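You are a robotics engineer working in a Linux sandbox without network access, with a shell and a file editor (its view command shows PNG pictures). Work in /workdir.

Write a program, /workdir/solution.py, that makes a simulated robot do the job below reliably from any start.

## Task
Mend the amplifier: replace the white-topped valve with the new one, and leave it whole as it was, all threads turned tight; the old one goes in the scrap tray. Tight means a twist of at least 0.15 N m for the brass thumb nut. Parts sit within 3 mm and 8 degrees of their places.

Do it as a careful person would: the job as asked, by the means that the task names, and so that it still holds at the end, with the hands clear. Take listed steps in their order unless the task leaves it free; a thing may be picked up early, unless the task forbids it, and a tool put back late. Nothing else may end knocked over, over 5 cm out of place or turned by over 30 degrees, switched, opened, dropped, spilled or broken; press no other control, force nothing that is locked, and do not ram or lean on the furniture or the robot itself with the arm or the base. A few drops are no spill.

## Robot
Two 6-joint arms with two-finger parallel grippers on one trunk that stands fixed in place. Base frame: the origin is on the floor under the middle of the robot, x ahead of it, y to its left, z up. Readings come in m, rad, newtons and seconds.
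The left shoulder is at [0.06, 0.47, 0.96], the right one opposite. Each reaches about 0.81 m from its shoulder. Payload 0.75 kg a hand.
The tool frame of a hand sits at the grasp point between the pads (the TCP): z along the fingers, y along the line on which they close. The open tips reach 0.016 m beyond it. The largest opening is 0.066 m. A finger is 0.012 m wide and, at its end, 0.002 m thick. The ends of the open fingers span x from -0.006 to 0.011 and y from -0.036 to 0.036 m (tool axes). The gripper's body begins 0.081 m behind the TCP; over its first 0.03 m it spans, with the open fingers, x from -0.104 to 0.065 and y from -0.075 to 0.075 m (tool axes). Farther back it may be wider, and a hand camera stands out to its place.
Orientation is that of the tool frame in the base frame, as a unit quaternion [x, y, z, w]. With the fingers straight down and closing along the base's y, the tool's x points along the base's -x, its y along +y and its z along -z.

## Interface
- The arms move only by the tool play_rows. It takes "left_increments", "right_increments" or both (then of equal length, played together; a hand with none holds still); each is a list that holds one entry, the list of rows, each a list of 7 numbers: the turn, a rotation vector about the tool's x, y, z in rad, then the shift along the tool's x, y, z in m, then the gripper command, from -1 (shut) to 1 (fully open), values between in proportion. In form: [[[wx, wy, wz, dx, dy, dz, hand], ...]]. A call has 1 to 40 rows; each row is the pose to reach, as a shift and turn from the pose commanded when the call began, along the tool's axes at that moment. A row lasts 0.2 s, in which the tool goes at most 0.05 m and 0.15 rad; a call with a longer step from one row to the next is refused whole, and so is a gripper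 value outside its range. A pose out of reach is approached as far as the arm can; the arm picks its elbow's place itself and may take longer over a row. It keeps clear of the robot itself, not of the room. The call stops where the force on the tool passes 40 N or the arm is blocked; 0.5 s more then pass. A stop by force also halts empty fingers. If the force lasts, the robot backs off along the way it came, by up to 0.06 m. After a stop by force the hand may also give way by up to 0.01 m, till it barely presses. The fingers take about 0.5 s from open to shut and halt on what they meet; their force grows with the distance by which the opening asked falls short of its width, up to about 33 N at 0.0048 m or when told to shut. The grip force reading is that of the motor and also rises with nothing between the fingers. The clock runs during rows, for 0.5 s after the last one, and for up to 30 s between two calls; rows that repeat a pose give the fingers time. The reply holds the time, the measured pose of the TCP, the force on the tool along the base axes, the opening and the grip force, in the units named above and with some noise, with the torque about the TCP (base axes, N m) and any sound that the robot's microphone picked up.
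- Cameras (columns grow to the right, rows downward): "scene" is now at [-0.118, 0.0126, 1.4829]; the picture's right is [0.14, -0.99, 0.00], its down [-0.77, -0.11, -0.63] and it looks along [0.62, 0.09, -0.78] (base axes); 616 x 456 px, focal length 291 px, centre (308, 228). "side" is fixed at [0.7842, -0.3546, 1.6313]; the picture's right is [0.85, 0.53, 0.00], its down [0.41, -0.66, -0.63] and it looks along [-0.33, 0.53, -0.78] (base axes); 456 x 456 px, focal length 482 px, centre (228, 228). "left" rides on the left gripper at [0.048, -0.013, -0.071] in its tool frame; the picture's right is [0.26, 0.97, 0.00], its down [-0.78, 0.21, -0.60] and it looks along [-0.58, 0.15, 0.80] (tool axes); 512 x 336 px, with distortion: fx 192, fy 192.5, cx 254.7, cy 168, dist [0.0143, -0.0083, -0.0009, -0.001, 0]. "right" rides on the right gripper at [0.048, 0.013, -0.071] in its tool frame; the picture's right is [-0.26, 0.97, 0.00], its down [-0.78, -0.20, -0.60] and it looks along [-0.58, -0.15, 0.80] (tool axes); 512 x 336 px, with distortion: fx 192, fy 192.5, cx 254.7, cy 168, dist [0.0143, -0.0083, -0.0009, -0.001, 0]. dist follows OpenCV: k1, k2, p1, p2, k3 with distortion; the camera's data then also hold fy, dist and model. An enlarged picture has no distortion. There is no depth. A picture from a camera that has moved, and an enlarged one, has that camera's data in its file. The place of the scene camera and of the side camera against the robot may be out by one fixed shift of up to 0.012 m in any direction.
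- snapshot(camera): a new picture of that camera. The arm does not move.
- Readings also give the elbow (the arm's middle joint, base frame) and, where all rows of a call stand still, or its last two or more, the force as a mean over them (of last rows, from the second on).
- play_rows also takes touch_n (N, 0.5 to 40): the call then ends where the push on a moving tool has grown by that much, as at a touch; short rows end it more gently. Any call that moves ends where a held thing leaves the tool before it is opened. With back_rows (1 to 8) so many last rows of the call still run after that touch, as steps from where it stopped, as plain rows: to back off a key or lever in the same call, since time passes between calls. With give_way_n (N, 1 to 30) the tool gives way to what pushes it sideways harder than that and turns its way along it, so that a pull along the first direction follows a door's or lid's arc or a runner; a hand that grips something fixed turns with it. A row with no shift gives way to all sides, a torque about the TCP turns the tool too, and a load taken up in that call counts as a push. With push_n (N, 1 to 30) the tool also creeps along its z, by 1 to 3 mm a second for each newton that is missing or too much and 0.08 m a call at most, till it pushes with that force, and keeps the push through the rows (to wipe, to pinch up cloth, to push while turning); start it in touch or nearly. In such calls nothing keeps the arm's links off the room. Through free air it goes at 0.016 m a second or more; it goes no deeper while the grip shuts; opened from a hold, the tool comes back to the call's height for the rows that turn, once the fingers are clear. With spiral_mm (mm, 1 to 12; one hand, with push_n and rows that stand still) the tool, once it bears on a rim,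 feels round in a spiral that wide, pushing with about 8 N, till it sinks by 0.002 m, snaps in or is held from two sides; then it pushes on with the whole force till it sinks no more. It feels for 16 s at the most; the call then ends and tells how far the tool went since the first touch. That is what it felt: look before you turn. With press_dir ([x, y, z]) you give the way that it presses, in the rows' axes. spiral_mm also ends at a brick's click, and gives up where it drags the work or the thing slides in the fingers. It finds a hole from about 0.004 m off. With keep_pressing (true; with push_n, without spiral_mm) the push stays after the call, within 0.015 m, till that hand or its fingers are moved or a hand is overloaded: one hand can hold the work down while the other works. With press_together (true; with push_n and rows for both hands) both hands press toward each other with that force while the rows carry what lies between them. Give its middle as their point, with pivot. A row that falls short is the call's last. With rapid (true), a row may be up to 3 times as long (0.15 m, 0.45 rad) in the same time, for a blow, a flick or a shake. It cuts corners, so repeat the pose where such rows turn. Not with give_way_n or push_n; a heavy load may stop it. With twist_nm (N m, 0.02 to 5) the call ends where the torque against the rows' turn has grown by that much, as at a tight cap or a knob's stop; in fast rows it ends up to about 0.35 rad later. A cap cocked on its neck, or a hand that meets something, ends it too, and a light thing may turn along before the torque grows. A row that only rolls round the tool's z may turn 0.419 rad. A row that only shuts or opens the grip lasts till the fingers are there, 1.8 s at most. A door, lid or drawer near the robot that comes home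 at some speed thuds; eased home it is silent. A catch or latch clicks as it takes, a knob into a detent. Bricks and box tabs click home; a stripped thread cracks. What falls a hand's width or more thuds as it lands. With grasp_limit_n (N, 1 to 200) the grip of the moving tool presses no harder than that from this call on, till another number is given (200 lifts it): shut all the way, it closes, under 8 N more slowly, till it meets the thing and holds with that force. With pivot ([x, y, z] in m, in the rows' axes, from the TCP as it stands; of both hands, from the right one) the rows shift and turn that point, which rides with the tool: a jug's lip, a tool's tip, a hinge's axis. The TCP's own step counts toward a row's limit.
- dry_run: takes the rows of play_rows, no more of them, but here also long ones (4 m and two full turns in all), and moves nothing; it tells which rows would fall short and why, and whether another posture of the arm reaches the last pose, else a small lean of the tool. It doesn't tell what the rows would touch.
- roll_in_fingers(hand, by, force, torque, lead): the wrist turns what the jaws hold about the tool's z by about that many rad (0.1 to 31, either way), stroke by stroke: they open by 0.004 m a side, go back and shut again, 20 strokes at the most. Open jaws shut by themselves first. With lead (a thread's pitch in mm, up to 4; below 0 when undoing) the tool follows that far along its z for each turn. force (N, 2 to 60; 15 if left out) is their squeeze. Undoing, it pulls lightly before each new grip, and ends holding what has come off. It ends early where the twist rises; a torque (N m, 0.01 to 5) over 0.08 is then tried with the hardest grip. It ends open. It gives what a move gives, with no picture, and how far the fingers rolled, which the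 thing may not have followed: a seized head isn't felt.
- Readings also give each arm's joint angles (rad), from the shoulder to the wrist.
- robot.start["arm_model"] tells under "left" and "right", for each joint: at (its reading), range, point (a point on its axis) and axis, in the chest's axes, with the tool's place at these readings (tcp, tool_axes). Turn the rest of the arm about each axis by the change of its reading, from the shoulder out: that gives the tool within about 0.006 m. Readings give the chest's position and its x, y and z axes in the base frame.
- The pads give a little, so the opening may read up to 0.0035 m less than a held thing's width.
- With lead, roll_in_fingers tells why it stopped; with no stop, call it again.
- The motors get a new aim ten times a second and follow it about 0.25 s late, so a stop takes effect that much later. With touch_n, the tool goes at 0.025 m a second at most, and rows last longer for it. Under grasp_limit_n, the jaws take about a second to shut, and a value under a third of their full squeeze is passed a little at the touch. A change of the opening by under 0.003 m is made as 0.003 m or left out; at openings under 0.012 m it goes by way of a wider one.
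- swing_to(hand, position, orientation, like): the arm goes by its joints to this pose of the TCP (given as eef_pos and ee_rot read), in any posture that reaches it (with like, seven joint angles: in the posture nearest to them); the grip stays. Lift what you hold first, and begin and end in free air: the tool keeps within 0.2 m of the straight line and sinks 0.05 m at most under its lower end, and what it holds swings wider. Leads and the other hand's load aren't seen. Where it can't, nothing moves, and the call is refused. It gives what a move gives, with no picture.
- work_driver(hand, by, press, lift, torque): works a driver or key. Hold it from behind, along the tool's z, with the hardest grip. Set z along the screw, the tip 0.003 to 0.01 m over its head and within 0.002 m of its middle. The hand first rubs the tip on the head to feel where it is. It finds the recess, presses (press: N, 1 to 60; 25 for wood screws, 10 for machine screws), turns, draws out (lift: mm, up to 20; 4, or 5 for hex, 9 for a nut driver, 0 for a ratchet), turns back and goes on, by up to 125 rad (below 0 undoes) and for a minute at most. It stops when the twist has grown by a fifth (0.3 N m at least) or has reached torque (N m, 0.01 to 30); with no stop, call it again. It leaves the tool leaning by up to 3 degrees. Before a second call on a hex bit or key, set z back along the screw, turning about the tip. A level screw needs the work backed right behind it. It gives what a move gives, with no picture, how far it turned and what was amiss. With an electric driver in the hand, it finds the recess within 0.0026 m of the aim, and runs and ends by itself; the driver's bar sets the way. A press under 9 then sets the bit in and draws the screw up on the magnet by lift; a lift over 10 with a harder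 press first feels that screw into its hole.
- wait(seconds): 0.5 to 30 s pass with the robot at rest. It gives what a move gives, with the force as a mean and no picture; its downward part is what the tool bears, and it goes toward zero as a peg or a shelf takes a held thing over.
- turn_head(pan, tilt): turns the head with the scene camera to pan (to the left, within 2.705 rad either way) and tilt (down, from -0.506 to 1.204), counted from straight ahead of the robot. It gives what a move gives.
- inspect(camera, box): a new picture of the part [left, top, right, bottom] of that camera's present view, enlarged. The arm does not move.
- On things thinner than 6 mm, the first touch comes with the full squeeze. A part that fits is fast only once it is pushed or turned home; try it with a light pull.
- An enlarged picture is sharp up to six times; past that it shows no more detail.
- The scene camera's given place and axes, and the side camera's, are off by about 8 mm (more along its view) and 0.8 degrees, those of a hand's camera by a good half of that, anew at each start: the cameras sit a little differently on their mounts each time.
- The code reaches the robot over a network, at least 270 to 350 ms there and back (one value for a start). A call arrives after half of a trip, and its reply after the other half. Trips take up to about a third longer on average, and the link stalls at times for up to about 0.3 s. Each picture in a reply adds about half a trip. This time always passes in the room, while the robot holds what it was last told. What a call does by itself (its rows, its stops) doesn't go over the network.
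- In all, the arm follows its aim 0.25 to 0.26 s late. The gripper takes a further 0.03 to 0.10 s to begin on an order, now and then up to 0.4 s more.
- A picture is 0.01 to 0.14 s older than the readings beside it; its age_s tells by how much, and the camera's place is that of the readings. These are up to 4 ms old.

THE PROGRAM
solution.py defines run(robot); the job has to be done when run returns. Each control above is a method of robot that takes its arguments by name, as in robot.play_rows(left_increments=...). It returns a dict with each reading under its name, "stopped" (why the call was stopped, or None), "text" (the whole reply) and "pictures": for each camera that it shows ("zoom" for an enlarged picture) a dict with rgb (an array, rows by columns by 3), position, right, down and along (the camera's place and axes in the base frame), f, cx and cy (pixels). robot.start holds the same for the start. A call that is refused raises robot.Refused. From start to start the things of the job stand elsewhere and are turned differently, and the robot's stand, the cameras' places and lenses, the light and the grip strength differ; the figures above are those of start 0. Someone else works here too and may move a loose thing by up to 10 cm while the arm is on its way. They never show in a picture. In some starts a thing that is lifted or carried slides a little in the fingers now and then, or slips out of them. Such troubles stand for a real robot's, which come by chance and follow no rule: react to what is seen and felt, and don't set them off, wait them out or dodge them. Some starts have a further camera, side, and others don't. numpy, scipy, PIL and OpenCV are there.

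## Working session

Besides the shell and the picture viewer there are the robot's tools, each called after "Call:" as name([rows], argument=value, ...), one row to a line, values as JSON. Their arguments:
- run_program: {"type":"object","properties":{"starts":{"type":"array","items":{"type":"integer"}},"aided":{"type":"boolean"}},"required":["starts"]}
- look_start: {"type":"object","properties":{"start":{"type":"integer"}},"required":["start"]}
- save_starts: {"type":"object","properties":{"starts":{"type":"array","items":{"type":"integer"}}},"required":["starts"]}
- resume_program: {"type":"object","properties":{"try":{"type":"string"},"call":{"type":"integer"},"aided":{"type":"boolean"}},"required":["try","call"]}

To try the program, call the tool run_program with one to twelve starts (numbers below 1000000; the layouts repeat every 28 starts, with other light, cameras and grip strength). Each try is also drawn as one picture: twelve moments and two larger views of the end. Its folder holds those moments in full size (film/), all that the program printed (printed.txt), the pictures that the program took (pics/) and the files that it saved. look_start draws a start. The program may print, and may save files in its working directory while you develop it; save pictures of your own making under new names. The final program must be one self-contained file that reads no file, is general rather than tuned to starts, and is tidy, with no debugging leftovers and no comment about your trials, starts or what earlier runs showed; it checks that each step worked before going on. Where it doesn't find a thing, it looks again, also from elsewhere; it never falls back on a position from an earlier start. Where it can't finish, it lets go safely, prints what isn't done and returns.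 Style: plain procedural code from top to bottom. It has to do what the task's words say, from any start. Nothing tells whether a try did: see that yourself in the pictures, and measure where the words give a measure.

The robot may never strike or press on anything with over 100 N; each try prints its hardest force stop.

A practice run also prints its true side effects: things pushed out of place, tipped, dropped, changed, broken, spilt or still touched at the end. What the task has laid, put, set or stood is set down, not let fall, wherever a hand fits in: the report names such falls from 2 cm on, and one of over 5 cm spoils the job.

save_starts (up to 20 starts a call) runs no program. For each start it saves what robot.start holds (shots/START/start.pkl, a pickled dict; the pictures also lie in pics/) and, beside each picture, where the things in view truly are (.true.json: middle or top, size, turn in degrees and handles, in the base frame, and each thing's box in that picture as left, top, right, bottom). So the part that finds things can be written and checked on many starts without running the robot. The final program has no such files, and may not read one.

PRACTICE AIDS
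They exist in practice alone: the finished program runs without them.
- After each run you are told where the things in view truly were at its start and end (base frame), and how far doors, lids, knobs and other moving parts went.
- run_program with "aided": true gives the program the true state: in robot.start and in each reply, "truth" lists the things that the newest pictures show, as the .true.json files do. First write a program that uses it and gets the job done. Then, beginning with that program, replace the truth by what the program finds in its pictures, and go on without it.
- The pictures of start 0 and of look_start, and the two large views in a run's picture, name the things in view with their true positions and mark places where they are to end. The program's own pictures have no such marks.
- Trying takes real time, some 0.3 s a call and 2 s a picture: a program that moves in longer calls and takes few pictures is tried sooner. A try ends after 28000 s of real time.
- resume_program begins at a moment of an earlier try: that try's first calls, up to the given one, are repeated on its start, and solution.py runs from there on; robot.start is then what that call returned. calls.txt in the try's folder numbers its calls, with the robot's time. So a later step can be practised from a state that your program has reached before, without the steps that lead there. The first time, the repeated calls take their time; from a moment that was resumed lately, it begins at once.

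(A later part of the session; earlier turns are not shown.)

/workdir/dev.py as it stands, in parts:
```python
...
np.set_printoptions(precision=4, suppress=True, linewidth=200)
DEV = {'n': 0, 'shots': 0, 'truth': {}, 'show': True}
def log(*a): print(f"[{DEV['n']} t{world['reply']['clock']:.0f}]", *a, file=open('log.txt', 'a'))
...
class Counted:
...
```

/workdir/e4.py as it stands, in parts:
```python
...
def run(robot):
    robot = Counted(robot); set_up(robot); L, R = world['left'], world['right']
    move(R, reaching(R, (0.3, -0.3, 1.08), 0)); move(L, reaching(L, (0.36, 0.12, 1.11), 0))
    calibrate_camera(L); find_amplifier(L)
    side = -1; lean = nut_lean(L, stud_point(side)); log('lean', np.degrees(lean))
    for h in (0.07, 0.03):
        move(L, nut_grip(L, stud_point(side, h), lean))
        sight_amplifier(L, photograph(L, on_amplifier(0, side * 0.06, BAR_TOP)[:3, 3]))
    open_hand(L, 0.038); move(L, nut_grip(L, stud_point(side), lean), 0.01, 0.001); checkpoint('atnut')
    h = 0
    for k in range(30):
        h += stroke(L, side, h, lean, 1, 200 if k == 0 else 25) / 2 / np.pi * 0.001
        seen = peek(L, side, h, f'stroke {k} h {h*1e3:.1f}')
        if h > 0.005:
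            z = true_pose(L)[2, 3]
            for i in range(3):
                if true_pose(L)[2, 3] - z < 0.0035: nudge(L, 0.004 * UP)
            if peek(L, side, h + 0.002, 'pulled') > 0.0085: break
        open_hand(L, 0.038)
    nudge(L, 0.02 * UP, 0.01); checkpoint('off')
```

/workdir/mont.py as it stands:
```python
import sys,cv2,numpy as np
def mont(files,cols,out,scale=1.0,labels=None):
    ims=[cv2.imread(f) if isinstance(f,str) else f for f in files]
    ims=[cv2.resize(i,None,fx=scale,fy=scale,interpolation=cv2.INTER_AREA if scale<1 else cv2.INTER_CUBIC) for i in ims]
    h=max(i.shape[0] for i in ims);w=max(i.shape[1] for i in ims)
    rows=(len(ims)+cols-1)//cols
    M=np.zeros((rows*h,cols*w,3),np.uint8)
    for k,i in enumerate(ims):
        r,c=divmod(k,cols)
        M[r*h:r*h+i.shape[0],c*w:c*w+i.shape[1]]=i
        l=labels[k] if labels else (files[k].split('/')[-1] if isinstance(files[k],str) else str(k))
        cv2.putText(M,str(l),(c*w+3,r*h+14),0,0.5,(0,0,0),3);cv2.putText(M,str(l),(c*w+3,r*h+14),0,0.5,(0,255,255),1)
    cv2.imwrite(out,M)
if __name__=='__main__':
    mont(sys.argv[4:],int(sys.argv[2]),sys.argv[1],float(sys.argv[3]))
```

Call:
run_program(starts=[3,0,8,6], aided=true)

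```text
start 3: the program crashed; ended at 2 s after 1 calls; force stops 0; side effects: none; picture: runs/021_start3/film.png
truly, at the start (base frame, m): retainer bar middle [0.33, 0.09, 0.928], turned -90.0 degrees; valve middle [0.33, 0.122, 0.882], turned -90.0 degrees; valve middle [0.503, -0.137, 0.795], turned 13.0 degrees; brass thumb nut middle [0.33, 0.175, 0.939], turned -90.0 degrees; brass thumb nut middle [0.33, 0.005, 0.939], turned -90.0 degrees; white-topped valve middle [0.33, 0.058, 0.882], turned -90.0 degrees; scrap top [0.341, -0.164, 0.796], turned 88.0 degrees; scrap tray middle [0.341, -0.164, 0.807], turned 88.0 degrees; amplifier chassis middle [0.364, 0.09, 0.865], turned -90.0 degrees; service work board middle [0.36, 0.08, 0.793], turned -90.0 degrees; cavity cover middle [0.653, 0.14, 0.932], turned -90.0 degrees; yellow guitar plug middle [0.559, -0.175, 0.787], turned 64.0 degrees; lithium cell middle [0.55, -0.28, 0.819], turned -10.0 degrees
truly, at the end (base frame, m): retainer bar middle [0.33, 0.09, 0.928], turned -90.0 degrees; valve middle [0.33, 0.122, 0.882], turned -90.0 degrees; valve middle [0.503, -0.137, 0.795], turned 13.0 degrees; brass thumb nut middle [0.33, 0.175, 0.939], turned -90.0 degrees; brass thumb nut middle [0.33, 0.005, 0.939], turned -90.0 degrees; white-topped valve middle [0.33, 0.058, 0.882], turned -90.0 degrees; scrap top [0.341, -0.164, 0.796], turned 88.0 degrees; scrap tray middle [0.341, -0.164, 0.807], turned 88.0 degrees; amplifier chassis middle [0.364, 0.09, 0.865], turned -90.0 degrees; job sheet middle [0.35, -0.415, 0.781], its own corners [[0.266, -0.382, 0.78], [0.291, -0.484, 0.781], [0.434, -0.448, 0.78], [0.409, -0.346, 0.78]], 100% lying open; lithium cell middle [0.55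, -0.28, 0.819], turned -10.0 degrees; lithium cell middle [0.55, -0.34, 0.819], turned 30.0 degrees; service work board middle [0.36, 0.08, 0.793], turned -90.0 degrees; mixing cup middle [0.52, -0.45, 0.808], turned -90.0 degrees; cavity cover middle [0.653, 0.14, 0.932], turned -90.0 degrees; yellow guitar plug middle [0.559, -0.175, 0.787], turned 64.0 degrees
Traceback (most recent call last):
  File "solution.py", line 759, in run
    move(R, reaching(R, (0.3, -0.3, 1.08), 0)); move(L, reaching(L, (0.36, 0.12, 1.11), 0))
    ~~~~^^^^^^^^^^^^^^^^^^^^^^^^^^^^^^^^^^^^^^
  File "solution.py", line 490, in move
    stop = follow(arm, route(arm, goal, stride))
  File "solution.py", line 458, in follow
    stop = play(arm, aims[first:first + 40])
  File "solution.py", line 433, in play
    said(arm, stop)  #DEV
    ~~~~^^^^^^^^^^^
  File "solution.py", line 717, in said
    if not stop and 'sound' not in t.lower(): DEV['seen'].add(t)
                                              ~~~^^^^^^^^
KeyError: 'seen'

start 0: the program crashed; ended at 3 s after 1 calls; force stops 0; side effects: none; picture: runs/021_start0/film.png
truly, at the start (base frame, m): retainer bar middle [0.43, 0.14, 0.928], turned -90.0 degrees; valve middle [0.43, 0.172, 0.882], turned -90.0 degrees; valve middle [0.563, -0.112, 0.806], turned -53.0 degrees; brass thumb nut middle [0.43, 0.225, 0.939], turned -90.0 degrees; brass thumb nut middle [0.43, 0.055, 0.939], turned -90.0 degrees; white-topped valve middle [0.43, 0.108, 0.882], turned -90.0 degrees; scrap top [0.4, -0.07, 0.796], turned -90.0 degrees; scrap tray middle [0.4, -0.07, 0.807], turned -90.0 degrees; amplifier chassis middle [0.464, 0.14, 0.865], turned -90.0 degrees; service work board middle [0.46, 0.13, 0.793], turned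 -90.0 degrees
truly, at the end (base frame, m): retainer bar middle [0.43, 0.14, 0.928], turned -90.0 degrees; valve middle [0.43, 0.172, 0.882], turned -90.0 degrees; valve middle [0.563, -0.112, 0.806], turned -53.0 degrees; brass thumb nut middle [0.43, 0.225, 0.939], turned -90.0 degrees; brass thumb nut middle [0.43, 0.055, 0.939], turned -90.0 degrees; white-topped valve middle [0.43, 0.108, 0.882], turned -90.0 degrees; scrap top [0.4, -0.07, 0.796], turned -90.0 degrees; job sheet middle [0.45, -0.365, 0.781], its own corners [[0.365, -0.332, 0.78], [0.391, -0.434, 0.781], [0.534, -0.398, 0.78], [0.509, -0.296, 0.78]], 100% lying open; amplifier chassis middle [0.464, 0.14, 0.865], turned -90.0 degrees; service work board middle [0.46, 0.13, 0.793], turned -90.0 degrees; scrap tray middle [0.4, -0.07, 0.807], turned -90.0 degrees; mixing cup middle [0.62, -0.4, 0.808], turned -90.0 degrees; lithium cell middle [0.65, -0.29, 0.819], turned 30.0 degrees; lithium cell middle [0.65, -0.23, 0.819], turned -10.0 degrees
Traceback (most recent call last):
  File "solution.py", line 759, in run
    move(R, reaching(R, (0.3, -0.3, 1.08), 0)); move(L, reaching(L, (0.36, 0.12, 1.11), 0))
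    ~~~~^^^^^^^^^^^^^^^^^^^^^^^^^^^^^^^^^^^^^^
  File "solution.py", line 490, in move
    stop = follow(arm, route(arm, goal, stride))
  File "solution.py", line 458, in follow
    stop = play(arm, aims[first:first + 40])
  File "solution.py", line 433, in play
    said(arm, stop)  #DEV
    ~~~~^^^^^^^^^^^
  File "solution.py", line 717, in said
    if not stop and 'sound' not in t.lower(): DEV['seen'].add(t)
                                              ~~~^^^^^^^^
KeyError: 'seen'

start 8: the program crashed; ended at 2 s after 1 calls; force stops 0; side effects: none; picture: runs/021_start8/film.png
truly, at the start (base frame, m): retainer bar middle [0.43, 0.09, 0.928], turned -90.0 degrees; valve middle [0.43, 0.122, 0.882], turned -90.0 degrees; valve middle [0.534, -0.243, 0.795], turned 114.0 degrees; brass thumb nut middle [0.43, 0.175, 0.939], turned -90.0 degrees; brass thumb nut middle [0.43, 0.005, 0.939], turned -90.0 degrees; white-topped valve middle [0.43, 0.058, 0.882], turned -90.0 degrees; scrap top [0.4, -0.12, 0.796], turned -90.0 degrees; scrap tray middle [0.4, -0.12, 0.807], turned -90.0 degrees; amplifier chassis middle [0.464, 0.09, 0.865], turned -90.0 degrees; service work board middle [0.46, 0.08, 0.793], turned -90.0 degrees
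truly, at the end (base frame, m): retainer bar middle [0.43, 0.09, 0.928], turned -90.0 degrees; valve middle [0.43, 0.122, 0.882], turned -90.0 degrees; valve middle [0.534, -0.243, 0.795], turned 114.0 degrees; brass thumb nut middle [0.43, 0.175, 0.939], turned -90.0 degrees; brass thumb nut middle [0.43, 0.005, 0.939], turned -90.0 degrees; white-topped valve middle [0.43, 0.058, 0.882], turned -90.0 degrees; scrap top [0.4, -0.12, 0.796], turned -90.0 degrees; scrap tray middle [0.4, -0.12, 0.807], turned -90.0 degrees; job sheet middle [0.45, -0.415, 0.781], its own corners [[0.365, -0.382, 0.78], [0.391, -0.484, 0.781], [0.534, -0.448, 0.78], [0.509, -0.346, 0.78]], 100% lying open; amplifier chassis middle [0.464, 0.09, 0.865], turned -90.0 degrees; service work board middle [0.46, 0.08, 0.793], turned -90.0 degrees; lithium cell middle [0.65, -0.28, 0.819], turned -10.0 degrees; lithium cell middle [0.65, -0.34, 0.819], turned 30.0 degrees; mixing cup middle [0.62, -0.45, 0.808], turned -90.0 degrees
Traceback (most recent call last):
  File "solution.py", line 759, in run
    move(R, reaching(R, (0.3, -0.3, 1.08), 0)); move(L, reaching(L, (0.36, 0.12, 1.11), 0))
    ~~~~^^^^^^^^^^^^^^^^^^^^^^^^^^^^^^^^^^^^^^
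  File "solution.py", line 490, in move
    stop = follow(arm, route(arm, goal, stride))
  File "solution.py", line 458, in follow
    stop = play(arm, aims[first:first + 40])
  File "solution.py", line 433, in play
    said(arm, stop)  #DEV
    ~~~~^^^^^^^^^^^
  File "solution.py", line 717, in said
    if not stop and 'sound' not in t.lower(): DEV['seen'].add(t)
                                              ~~~^^^^^^^^
KeyError: 'seen'

start 6: the program crashed; ended at 2 s after 1 calls; force stops 0; side effects: none; picture: runs/021_start6/film.png
truly, at the start (base frame, m): retainer bar middle [0.38, 0.04, 0.928], turned -90.0 degrees; valve middle [0.38, 0.072, 0.882], turned -90.0 degrees; valve middle [0.286, 0.021, 0.802], turned 176.0 degrees; brass thumb nut middle [0.38, 0.125, 0.939], turned -90.0 degrees; brass thumb nut middle [0.38, -0.045, 0.939], turned -90.0 degrees; white-topped valve middle [0.38, 0.008, 0.882], turned -90.0 degrees; scrap top [0.35, -0.17, 0.796], turned -90.0 degrees; scrap tray middle [0.35, -0.17, 0.807], turned -90.0 degrees; amplifier chassis middle [0.414, 0.04, 0.865], turned -90.0 degrees; service work board middle [0.41, 0.03, 0.793], turned -90.0 degrees
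truly, at the end (base frame, m): retainer bar middle [0.38, 0.04, 0.928], turned -90.0 degrees; valve middle [0.38, 0.072, 0.882], turned -90.0 degrees; valve middle [0.286, 0.021, 0.802], turned 176.0 degrees; brass thumb nut middle [0.38, 0.125, 0.939], turned -90.0 degrees; brass thumb nut middle [0.38, -0.045, 0.939], turned -90.0 degrees; white-topped valve middle [0.38, 0.008, 0.882], turned -90.0 degrees; scrap top [0.35, -0.17, 0.796], turned -90.0 degrees; scrap tray middle [0.35, -0.17, 0.807], turned -90.0 degrees; amplifier chassis middle [0.414, 0.04, 0.865], turned -90.0 degrees; service work board middle [0.41, 0.03, 0.793], turned -90.0 degrees; job sheet middle [0.4, -0.465, 0.781], its own corners [[0.315, -0.432, 0.78], [0.341, -0.534, 0.781], [0.484, -0.498, 0.78], [0.459, -0.396, 0.78]], 100% lying open; lithium cell middle [0.6, -0.33, 0.819], turned -10.0 degrees; lithium cell middle [0.6, -0.39, 0.819], turned 30.0 degrees; mixing cup middle [0.57, -0.5, 0.808], turned -90.0 degrees; yellow guitar plug middle [0.609, -0.225, 0.787], turned 62.0 degrees
Traceback (most recent call last):
  File "solution.py", line 759, in run
    move(R, reaching(R, (0.3, -0.3, 1.08), 0)); move(L, reaching(L, (0.36, 0.12, 1.11), 0))
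    ~~~~^^^^^^^^^^^^^^^^^^^^^^^^^^^^^^^^^^^^^^
  File "solution.py", line 490, in move
    stop = follow(arm, route(arm, goal, stride))
  File "solution.py", line 458, in follow
    stop = play(arm, aims[first:first + 40])
  File "solution.py", line 433, in play
    said(arm, stop)  #DEV
    ~~~~^^^^^^^^^^^
  File "solution.py", line 717, in said
    if not stop and 'sound' not in t.lower(): DEV['seen'].add(t)
                                              ~~~^^^^^^^^
KeyError: 'seen'
```

```bash
cd /workdir && sed -i "s/DEV = {'n': 0,/DEV = {'seen': set(), 'n': 0,/" dev.py && python3 -m pyflakes --version; cat > build.py <<'E'
import sys,glob,re
src=''.join(open(f).read() for f in sorted(glob.glob('/workdir/src/*.py')))
WRAP='''
_run = run
def run(robot):
    import traceback
    try: _run(Counted(robot))
    except Exception: log('CRASH', traceback.format_exc()[-900:]); print('crash')
'''
if sys.argv[1]=='final':
    src=''.join(l for l in src.splitlines(True) if not l.rstrip().endswith('#DEV'))
    open('/workdir/solution.py','w').write(src.rstrip()+'\n')
else:
    dev=open('/workdir/dev.py').read()
    open('/workdir/devlib.py','w').write(src+dev)
    if sys.argv[1]!='lib': open('/workdir/solution.py','w').write(src+dev+(open(sys.argv[1]).read() if sys.argv[1]!='dev' else '')+WRAP)
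# undefined-name check
import builtins,symtable
code=open('/workdir/devlib.py' if sys.argv[1]=='lib' else '/workdir/solution.py').read()
top=symtable.symtable(code,'s','exec'); known={s.get_name() for s in top.get_symbols() if s.is_assigned() or s.is_imported() or s.is_namespace()}|set(dir(builtins))
def walk(t):
    for s in t.get_symbols():
        if s.is_referenced() and s.is_global() and s.get_name() not in known: print('UNDEFINED',s.get_name(),'in',t.get_name())
    for c in t.get_children(): walk(c)
walk(top)
E
sed -i 's/robot = Counted(robot); //' e4.py; python3 build.py e4.py
```

```text
python3.13: No module named pyflakes
```

Call:
run_program(starts=[3,0,8], aided=true)

```text
start 3: the program ran to its end; ended at 144 s after 79 calls; force stops 0; side effects: none; picture: runs/022_start3/film.png
truly, at the start (base frame, m): retainer bar middle [0.33, 0.09, 0.928], turned -90.0 degrees; valve middle [0.33, 0.122, 0.882], turned -90.0 degrees; valve middle [0.503, -0.137, 0.795], turned 13.0 degrees; brass thumb nut middle [0.33, 0.175, 0.939], turned -90.0 degrees; brass thumb nut middle [0.33, 0.005, 0.939], turned -90.0 degrees; white-topped valve middle [0.33, 0.058, 0.882], turned -90.0 degrees; scrap top [0.341, -0.164, 0.796], turned 88.0 degrees; scrap tray middle [0.341, -0.164, 0.807], turned 88.0 degrees; amplifier chassis middle [0.364, 0.09, 0.865], turned -90.0 degrees; service work board middle [0.36, 0.08, 0.793], turned -90.0 degrees; cavity cover middle [0.653, 0.14, 0.932], turned -90.0 degrees; yellow guitar plug middle [0.559, -0.175, 0.787], turned 64.0 degrees; lithium cell middle [0.55, -0.28, 0.819], turned -10.0 degrees
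truly, at the end (base frame, m): retainer bar middle [0.33, 0.09, 0.928], turned -90.0 degrees; valve middle [0.33, 0.122, 0.882], turned -90.0 degrees; valve middle [0.503, -0.137, 0.795], turned 13.0 degrees; brass thumb nut middle [0.33, 0.175, 0.939], turned -90.0 degrees; brass thumb nut middle [0.318, -0.131, 0.808], turned -102.0 degrees; white-topped valve middle [0.33, 0.058, 0.882], turned -90.0 degrees; scrap top [0.335, -0.163, 0.796], turned 93.0 degrees; amplifier chassis middle [0.364, 0.09, 0.865], turned -90.0 degrees; service work board middle [0.36, 0.08, 0.793], turned -90.0 degrees; scrap tray middle [0.335, -0.163, 0.807], turned 93.0 degrees; job sheet middle [0.35, -0.415, 0.781], its own corners [[0.266, -0.382, 0.78], [0.291, -0.484, 0.781], [0.434, -0.448, 0.78], [0.409, -0.346, 0.78]], 100% lying open; cavity cover middle [0.653, 0.14, 0.932], turned -90.0 degrees; yellow guitar plug middle [0.559, -0.175, 0.787], turned 64.0 degrees; lithium cell middle [0.55, -0.28, 0.819], turned -10.0 degrees; lithium cell middle [0.55, -0.34, 0.819], turned 30.0 degrees; mixing cup middle [0.52, -0.45, 0.808], turned -90.0 degrees

start 0: the program ran to its end; ended at 150 s after 80 calls; force stops 0; side effects: va nut1 on the floor; picture: runs/022_start0/film.png
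truly, at the start (base frame, m): retainer bar middle [0.43, 0.14, 0.928], turned -90.0 degrees; valve middle [0.43, 0.172, 0.882], turned -90.0 degrees; valve middle [0.563, -0.112, 0.806], turned -53.0 degrees; brass thumb nut middle [0.43, 0.225, 0.939], turned -90.0 degrees; brass thumb nut middle [0.43, 0.055, 0.939], turned -90.0 degrees; white-topped valve middle [0.43, 0.108, 0.882], turned -90.0 degrees; scrap top [0.4, -0.07, 0.796], turned -90.0 degrees; scrap tray middle [0.4, -0.07, 0.807], turned -90.0 degrees; amplifier chassis middle [0.464, 0.14, 0.865], turned -90.0 degrees; service work board middle [0.46, 0.13, 0.793], turned -90.0 degrees
truly, at the end (base frame, m): retainer bar middle [0.429, 0.141, 0.928], turned -91.0 degrees; valve middle [0.429, 0.173, 0.882], turned -91.0 degrees; valve middle [0.563, -0.112, 0.806], turned -53.0 degrees; brass thumb nut middle [0.43, 0.226, 0.939], turned -91.0 degrees; brass thumb nut middle [0.828, 0.514, 0.007], turned 46.0 degrees; white-topped valve middle [0.428, 0.109, 0.882], turned -91.0 degrees; scrap top [0.4, -0.07, 0.796], turned -90.0 degrees; amplifier chassis middle [0.463, 0.14, 0.865], turned -91.0 degrees; service work board middle [0.46, 0.13, 0.793], turned -90.0 degrees; scrap tray middle [0.4, -0.07, 0.807], turned -90.0 degrees; job sheet middle [0.45, -0.365, 0.781], its own corners [[0.365, -0.332, 0.78], [0.391, -0.434, 0.781], [0.534, -0.398, 0.78], [0.509, -0.296, 0.78]], 100% lying open; cavity cover middle [0.753, 0.19, 0.932], turned -90.0 degrees; yellow guitar plug middle [0.659, -0.125, 0.787], turned 62.0 degrees; lithium cell middle [0.65, -0.23, 0.819], turned -10.0 degrees; mixing cup middle [0.62, -0.4, 0.808], turned -90.0 degrees; lithium cell middle [0.65, -0.29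, 0.819], turned 30.0 degrees

start 8: the program ran to its end; ended at 432 s after 231 calls; force stops 0; side effects: va nut1 is still touched; picture: runs/022_start8/film.png
truly, at the start (base frame, m): retainer bar middle [0.43, 0.09, 0.928], turned -90.0 degrees; valve middle [0.43, 0.122, 0.882], turned -90.0 degrees; valve middle [0.534, -0.243, 0.795], turned 114.0 degrees; brass thumb nut middle [0.43, 0.175, 0.939], turned -90.0 degrees; brass thumb nut middle [0.43, 0.005, 0.939], turned -90.0 degrees; white-topped valve middle [0.43, 0.058, 0.882], turned -90.0 degrees; scrap top [0.4, -0.12, 0.796], turned -90.0 degrees; scrap tray middle [0.4, -0.12, 0.807], turned -90.0 degrees; amplifier chassis middle [0.464, 0.09, 0.865], turned -90.0 degrees; service work board middle [0.46, 0.08, 0.793], turned -90.0 degrees
truly, at the end (base frame, m): retainer bar middle [0.429, 0.09, 0.928], turned -90.0 degrees; valve middle [0.429, 0.122, 0.882], turned -90.0 degrees; valve middle [0.534, -0.243, 0.795], turned 114.0 degrees; brass thumb nut middle [0.43, 0.175, 0.939], turned -90.0 degrees; brass thumb nut middle [0.427, 0.005, 0.963], turned -69.0 degrees; white-topped valve middle [0.429, 0.058, 0.882], turned -90.0 degrees; scrap top [0.4, -0.12, 0.796], turned -90.0 degrees; amplifier chassis middle [0.463, 0.09, 0.865], turned -90.0 degrees; service work board middle [0.46, 0.08, 0.793], turned -90.0 degrees; scrap tray middle [0.4, -0.12, 0.807], turned -90.0 degrees; yellow guitar plug middle [0.659, -0.175, 0.787], turned 62.0 degrees; cavity cover middle [0.753, 0.14, 0.932], turned -90.0 degrees; job sheet middle [0.45, -0.415, 0.781], its own corners [[0.365, -0.382, 0.78], [0.391, -0.484, 0.781], [0.534, -0.448, 0.78], [0.509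, -0.346, 0.78]], 100% lying open; lithium cell middle [0.65, -0.28, 0.819], turned -10.0 degrees; lithium cell middle [0.65, -0.34, 0.819], turned 30.0 degrees
```

```bash
cd /workdir && grep -v "fingers\|candidate" runs/022_start3/log.txt | cut -c1-175; grep -v "fingers\|candidate" runs/022_start0/log.txt | cut -c1-175 | tail -22
```

```text
[7 t9] surprise [ 0.  0. -0.] [-2.36  2.88  0.  ]
[7 t9] lean 0.0
[9 t13] amp 0.94
[9 t13] surprise [-4.8  1.9 -0.9] [-0.22 -0.22  0.17]
[11 t15] amp 0.93
[11 t15] surprise [ 0.1 -0.3  0.2] [-0.26 -0.11 -0.04]
[17 t23] move 4 [ 0.7 -0.   0.5  1.1  1.9  2.4]
[17 t23] CHECKPOINT atnut
[19 t27] move 0 [-0.5 -0.4  0.3  1.7  1.4 -4.4]
[20 t29] gripped l p [ -0.  -84.7 172.2] q6 -2.90 lead [ -2 -36  -8  -2  -1  -1] F [8.8, -16.9, 6.5] T [0.24, 0.28, 0.01] w 0.0239 32.8
[22 t33] stroke 0 h 0.9 l p [ -0.4 -84.8 173.1] q6 2.85 lead [ -2 -33  -9  -4   0   5] F [-1.5, 3.5, 0.1] T [-0.26, -0.31, -0.05] w 0.0239 33.0
[22 t33]      nut [-2.3  0.4  0.3] [ 0.4  0.1 -0. ] q0.78 ([0.33, 0.005, 0.94], -122.0, 0)
[25 t40] move 0 [ 0.  -0.3  1.2  0.6 -2.2  5.8]
[26 t42] gripped l p [ -0.  -85.2 169.8] q6 -2.90 lead [ -2 -39  -8   0   2   2] F [0.7, -1.5, -0.2] T [-0.12, -0.16, -0.02] w 0.0229 23.1
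[28 t46] stroke 1 h 1.8 l p [ -0.4 -85.7 170.7] q6 2.85 lead [ -2 -38  -7  -3   3   5] F [4.7, -8.7, 0.6] T [-0.01, -0.09, -0.07] w 0.0224 21.3
[28 t46]      nut [-2.2  0.4  1.3] [ 0.4  0.  -0. ] q0.77 ([0.33, 0.005, 0.941], -144.0, 0)
[31 t53] move 0 [ 0.1 -0.5 -1.2  1.8  1.4 -0.1]
[32 t55] gripped l p [ -0.6 -84.4 174.8] q6 -2.90 lead [ -2 -32  -9   0   2   2] F [-4.9, 9.3, -0.9] T [-0.28, 0.0, 0.04] w 0.0231 22.1
[34 t59] stroke 2 h 2.7 l p [ -0.4 -84.5 175.7] q6 2.84 lead [ -1 -31  -7  -4   0   6] F [-4.0, 6.3, 1.0] T [-0.14, -0.15, -0.07] w 0.0224 19.9
[34 t59]      nut [-2.2  0.3  2. ] [ 0.4  0.2 -0. ] q0.74 ([0.33, 0.005, 0.942], 175.0, 0)
[37 t66] move 0 [-0.3 -0.5  0.5  0.4 -2.2 -1.8]
[38 t68] gripped l p [ -0.3 -84.6 174.7] q6 -2.90 lead [ -1 -32  -8   0   0   1] F [0.7, -1.4, -0.4] T [0.29, 0.05, 0.08] w 0.0239 22.1
[40 t72] stroke 3 h 3.6 l p [ -0.3 -84.6 175.2] q6 2.84 lead [ -1 -30 -10  -1   2   6] F [10.3, -18.0, 9.4] T [0.25, 0.23, -0.02] w 0.0237 21.5
[40 t72]      nut [-2.2  0.3  3.1] [0.4 0.1 0. ] q0.78 ([0.33, 0.005, 0.943], 142.0, 0)
[43 t80] move 0 [ 0.2 -0.1 -0.5  0.4 -2.3  0.5]
[44 t82] gripped l p [ -0.4 -84.5 176.8] q6 -2.90 lead [  0 -31  -8  -2  -2   1] F [-11.3, 21.4, -5.5] T [-0.32, -0.2, -0.04] w 0.0239 22.1
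[46 t86] stroke 4 h 4.5 l p [ -0.3 -84.9 177.7] q6 2.84 lead [ -1 -32  -3  -1  -5   7] F [-7.7, 15.0, -2.1] T [-0.29, -0.28, -0.04] w 0.0239 22.0
[46 t86]      nut [-2.3  0.3  4. ] [ 0.5  0.2 -0. ] q0.75 ([0.33, 0.005, 0.944], 111.0, 0)
[50 t94] move 1 [ 0.5  0.  -1.4 -1.4 -1.4  7.3]
[51 t96] gripped l p [ -0.5 -84.7 178.3] q6 -2.90 lead [  0 -31 -11  -1   1   0] F [10.5, -17.8, 7.7] T [0.27, 0.21, 0.0] w 0.0224 23.1
[53 t100] stroke 5 h 5.4 l p [ -0.5 -84.9 179. ] q6 2.84 lead [  0 -34  -3  -2  -6   6] F [-1.9, 4.0, -0.4] T [0.14, -0.01, -0.06] w 0.0224 22.9
[53 t100]      nut [-2.1  0.3  4.7] [ 0.4  0.2 -0. ] q0.74 ([0.33, 0.005, 0.944], 81.0, 0)
[57 t105] pulled l p [ -0.8 -84.3 182.1] q6 2.84 lead [  0 -43 -30  -1  16   4] F [-9.1, 18.6, -18.7] T [-0.3, -0.2, -0.02] w 0.0224 22.8
[57 t105]      nut [-2.2 -0.   5.6] [ 0.1 -0.7 -0. ] q0.73 ([0.33, 0.005, 0.944], 82.0, 0)
[61 t113] move 1 [ 0.1 -0.3  0.6 -6.  -1.8  1.1]
[62 t115] gripped l p [ -0.2 -84.7 177.2] q6 -2.90 lead [  1 -35  -8  -3   3   2] F [10.6, -16.6, 7.1] T [0.29, 0.2, 0.0] w 0.0237 22.0
[64 t119] stroke 6 h 6.4 l p [ -0.5 -85.2 178.2] q6 2.85 lead [  0 -30 -13  -2   9   5] F [6.6, -14.2, 3.9] T [0.17, 0.17, 0.01] w 0.0224 25.4
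[64 t119]      nut [-2.6  0.6  5.9] [0.4 0.1 0. ] q0.75 ([0.33, 0.005, 0.945], 40.0, 0)
[68 t124] pulled l p [ -0.9 -84.1 180.1] q6 2.84 lead [  0 -29 -20  -2  11   4] F [2.4, -6.4, 0.4] T [-0.01, 0.02, 0.0] w 0.0224 25.2
[68 t124]      nut [-3.1  1.9  8.2] [0.6 0.2 0. ] q0.83 ([0.329, 0.006, 0.947], 40.0, 0)
[69 t126] SAID left None :: heard: thud
[72 t132] move 1 [ 0.6 -0.   0.9 -0.8  0.3  0.7]
[73 t134] gripped l p [ -0.8 -84.7 175.6] q6 -2.90 lead [  1 -35 -12  -1   8  -2] F [9.5, -17.0, 4.3] T [0.25, 0.11, -0.01] w 0.0 17.1
[75 t138] stroke 7 h 7.3 l p [ -1.4 -85.2 176.8] q6 2.84 lead [ -1 -36  -6  -1   2   6] F [8.7, -16.1, 4.3] T [0.28, 0.11, 0.0] w 0.0 17.2
[75 t138]      nut [0.  0.  7.3] [0. 0. 0.] q0.00 []
[78 t142] pulled l p [ -2.6 -83.  180.6] q6 2.84 lead [ -1 -34 -19   0   7  -1] F [-7.2, 12.4, -7.0] T [-0.25, -0.15, 0.03] w 0.0 17.1
[78 t142]      nut [ 1.  -0.1  8.8] [ 0. -0.  0.] q0.11 []
[79 t144] CHECKPOINT off
[46 t89] stroke 4 h 4.5 l p [ -0.3 -84.9 178.8] q6 2.85 lead [  0 -32  -9   5  -5   2] F [-10.5, 10.6, -1.2] T [-0.07, -0.15, -0.02] w 0.0224 19.5
[46 t89]      nut [-0.4 -1.1  5.7] [-0. -1. -0.] q0.45 ([0.43, 0.055, 0.943], 49.0, 0)
[50 t98] move 1 [ 0.2  0.  -0.1 -4.9 -1.   0.8]
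[51 t99] gripped l p [ -0.1 -84.3 176.4] q6 -2.88 lead [  3 -34  -4   1   0  -1] F [-5.1, 6.3, 0.6] T [-0.22, -0.18, 0.02] w 0.0236 22.3
[53 t104] stroke 5 h 5.4 l p [ -0.2 -84.5 176.6] q6 2.84 lead [  1 -35  -1   5  -2   5] F [-15.5, 18.1, -7.0] T [-0.19, -0.32, -0.04] w 0.0223 25.2
[53 t104]      nut [-0.4 -1.4  7. ] [-0.1 -1.2 -0. ] q0.41 ([0.43, 0.055, 0.944], 5.0, 0)
[57 t109] pulled l p [ -2.4 -83.5 176.9] q6 2.85 lead [  0 -45 -24   1   8  -4] F [-19.8, 20.2, -17.0] T [-0.3, -0.21, 0.01] w 0.0223 25.3
[57 t109]      nut [-2.7  0.   6.8] [-0.3 -0.7 -0. ] q0.47 ([0.428, 0.056, 0.944], 4.0, 0)
[61 t118] move 1 [ 0.7  0.1 -0.7  4.   0.5 -0.8]
[62 t119] gripped l p [  0.  -84.4 178.3] q6 -2.88 lead [  1 -26 -15   6  11  -4] F [3.2, -4.0, 0.5] T [0.06, -0.34, 0.05] w 0.023 22.2
[64 t124] stroke 6 h 6.4 l p [ -2.  -84.7 178.9] q6 2.84 lead [ -1 -26 -13   4   4   8] F [2.5, -3.5, 0.0] T [0.04, 0.09, -0.02] w 0.0224 20.8
[64 t124]      nut [-2.7  0.5  7.6] [-1.6 -0.7  0. ] q0.32 ([0.428, 0.056, 0.945], -41.0, 2)
[67 t127] pulled l p [ -2.9 -83.6 184.4] q6 2.85 lead [ -1 -25 -21   3   8  -4] F [-12.2, 13.2, -7.3] T [-0.23, -0.2, 0.0] w 0.0224 20.6
[67 t127]      nut [-0.3 -2.2  6.9] [-0.  -0.1 -0. ] q0.07 ([0.426, 0.057, 0.951], -40.0, 2)
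[74 t140] move 4 [ 0.5  0.4 -0.2 -2.4  0.4  0.8]
[75 t142] SAID left None :: heard: thud
[75 t142] gripped l p [ -1.1 -84.9 178.1] q6 -2.88 lead [  3 -29  -9   2   3   4] F [8.8, -11.0, 3.0] T [0.21, 0.2, -0.02] w 0.0 25.1
[77 t146] stroke 7 h 7.3 l p [ -2.  -85.5 178.3] q6 2.85 lead [  1 -29  -9   2   2   3] F [-2.3, 3.7, -1.8] T [-0.28, -0.13, -0.01] w 0.0 24.9
[77 t146]      nut [0.  0.  7.3] [0. 0. 0.] q0.00 []
[79 t148] pulled l p [ -2.4 -84.9 183.7] q6 2.85 lead [  1 -28 -11   4   0   0] F [-11.8, 14.2, -6.5] T [-0.23, -0.12, -0.02] w 0.0 25.2
[79 t148]      nut [0.4 1.4 9.8] [0. 0. 0.] q0.00 []
[80 t150] CHECKPOINT off
```

```bash
cd /workdir && python3 -c "
from mont import mont; import glob
f=sorted(glob.glob('runs/022_start3/f002[2-8]*.jpg'))[:1]+sorted(glob.glob('runs/022_start3/f0068*.jpg'))+sorted(glob.glob('runs/022_start0/f0046*.jpg'))+sorted(glob.glob('runs/022_start8/f*.jpg'))[-12:-1:4]
mont(f,3,'v/a.png',0.62)"; grep -v "fingers\|candidate" runs/022_start8/log.txt | cut -c1-165 | sed -n '2,3p;8,20p'; tail -22 runs/022_start8/log.txt | cut -c1-165
```

```text
[9 t12] lean 23.0
[11 t17] amp 0.9
[16 t24] CHECKPOINT atnut
[18 t28] move 0 [ 0.1 -0.2  0.9 -1.6 -2.1  1.2]
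[19 t30] gripped l p [  0.8 -82.7 172. ] q6 -1.03 lead [ -2 -32  -8   7  -1   2] F [-11.6, 11.2, -0.8] T [-0.2, -0.31, 0.12] w 0.0235 32.9
[21 t34] stroke 0 h 0.3 l p [ -1.9 -84.9 171.6] q6 0.95 lead [  2  -4 -28   1  16   5] F [-10.8, 19.0, -0.4] T [-0.12, 0.05, -0.17] w 0.0235 33.0
[21 t34]      nut [ 1.   0.1 -0.2] [ 0.2  0.3 -0. ] q0.95 ([0.43, 0.005, 0.939], 8.0, 0)
[25 t42] move 1 [-0.3  0.1 -0.2  3.3  3.5 -4.6]
[26 t44] gripped l p [  0.9 -83.2 171.6] q6 -1.04 lead [ -1 -31  -9   2   2   2] F [8.4, -8.5, 3.8] T [0.34, 0.1, -0.06] w 0.0228 22.8
[28 t48] stroke 1 h 0.5 l p [ -1.5 -85.  171.4] q6 0.94 lead [  3 -10  -9  -6   2   5] F [-11.9, 21.5, 0.1] T [-0.47, -0.08, -0.18] w 0.0224 22.3
[28 t48]      nut [1.  0.3 0.3] [ 0.2  0.3 -0. ] q0.95 ([0.43, 0.005, 0.939], 107.0, 0)
[31 t55] move 0 [-0.6  0.2  0.9  1.5 -2.   2.8]
[32 t57] gripped l p [  0.8 -84.1 174.7] q6 -1.04 lead [ -2 -35   6   5 -12  -5] F [-5.0, 4.4, 0.0] T [0.08, -0.05, 0.01] w 0.0224 22.0
[34 t61] stroke 2 h 0.8 l p [ -0.7 -84.7 174.4] q6 0.94 lead [  4  -4 -25  -2  15   2] F [-9.1, 17.2, 0.8] T [-0.18, 0.05, -0.17] w 0.0224 21.7
[34 t61]      nut [1.  0.3 0.3] [0.2 0.3 0. ] q0.95 ([0.43, 0.005, 0.94], -162.0, 0)
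[189 t361]      nut [-0.1  0.1  4.9] [0.2 0.3 0. ] q0.96 ([0.429, 0.005, 0.944], 21.0, 0)
[193 t366] pulled l p [ -2.9 -84.9 181.3] q6 0.94 lead [  2 -43 -17   1   4  -5] F [-10.8, 21.7, -13.5] T [-0.2, -0.39, -0.06] w 0.0224 20.4
[193 t366]      nut [-0.6  0.1  5.2] [ 0.2  0.3 -0. ] q0.97 ([0.429, 0.005, 0.944], 21.0, 0)
[197 t374] move 1 [-0.7 -0.6 -0.4  1.8  0.8  3. ]
[198 t376] gripped l p [ -0.4 -82.8 177.5] q6 -1.03 lead [ -2 -27 -17   5   2   0] F [-2.5, 2.4, 0.4] T [-0.05, -0.26, 0.08] w 0.0235 22.9
[200 t380] stroke 21 h 5.9 l p [ -1.9 -84.8 177. ] q6 0.94 lead [  5  -5 -22  -4   4   3] F [-12.1, 22.3, -0.9] T [-0.24, 0.0, -0.18] w 0.0224 20.3
[200 t380]      nut [-0.1  0.   5.1] [0.2 0.3 0. ] q0.94 ([0.429, 0.005, 0.944], 111.0, 0)
[204 t385] pulled l p [ -2.1 -84.8 177.3] q6 0.94 lead [  2 -28 -36   0  18  -3] F [-9.1, 18.8, -12.0] T [-0.27, -0.36, -0.07] w 0.0224 20.1
[204 t385]      nut [-0.4  0.1  5.2] [0.2 0.3 0. ] q0.96 ([0.429, 0.005, 0.945], 112.0, 0)
[209 t395] move 2 [ 0.9 -0.5 -0.9 -6.4 -9.1  1.6]
[210 t397] gripped l p [ -0.1 -81.4 175.8] q6 -1.03 lead [  1 -40  -3   5   2   0] F [11.8, -13.2, 2.1] T [0.25, 0.07, -0.01] w 0.0235 22.7
[212 t401] stroke 22 h 6.1 l p [ -5.5 -84.6 175.6] q6 0.95 lead [  1  -9 -13  -1   3   0] F [-9.9, 19.8, 0.2] T [-0.41, -0.09, -0.19] w 0.0224 19.8
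[212 t401]      nut [-0.2  0.2  5.3] [0.2 0.  0. ] q0.95 ([0.429, 0.005, 0.945], -159.0, 0)
[216 t406] pulled l p [ -5.7 -84.4 175.8] q6 0.92 lead [  0 -34 -17   7  15 -10] F [-0.7, 5.3, -6.2] T [-0.23, -0.38, -0.1] w 0.0224 20.0
[216 t406]      nut [-0.7  0.4  5.6] [0.  0.1 0. ] q0.95 ([0.429, 0.005, 0.945], -160.0, 0)
[225 t421] move 5 [-0.4 -0.4  1.8 -1.   1.   2.9]
[226 t423] gripped l p [ -0.  -82.6 175.5] q6 -1.03 lead [  0 -20 -29  -2  15  -1] F [14.2, -14.2, 9.4] T [0.31, 0.18, -0.05] w 0.0231 22.4
[228 t427] stroke 23 h 6.4 l p [ -2.9 -85.2 175.3] q6 0.95 lead [  3  -3 -19  -5   4   6] F [-11.8, 21.0, -0.8] T [-0.28, -0.04, -0.08] w 0.0224 20.6
[228 t427]      nut [-0.3 -0.1  5.8] [ 0.5  0.1 -0. ] q0.95 ([0.429, 0.005, 0.945], -70.0, 0)
[230 t429] pulled l p [ -3.7 -85.1 178.8] q6 0.94 lead [  1 -14 -23  -1   6  -2] F [-10.6, 18.8, -5.4] T [-0.21, -0.25, -0.08] w 0.0224 20.6
[230 t429]      nut [-1.1 -0.   9.4] [ 0.6  0.6 -0. ] q0.95 ([0.428, 0.005, 0.949], -69.0, 1)
[231 t432] CHECKPOINT off
```

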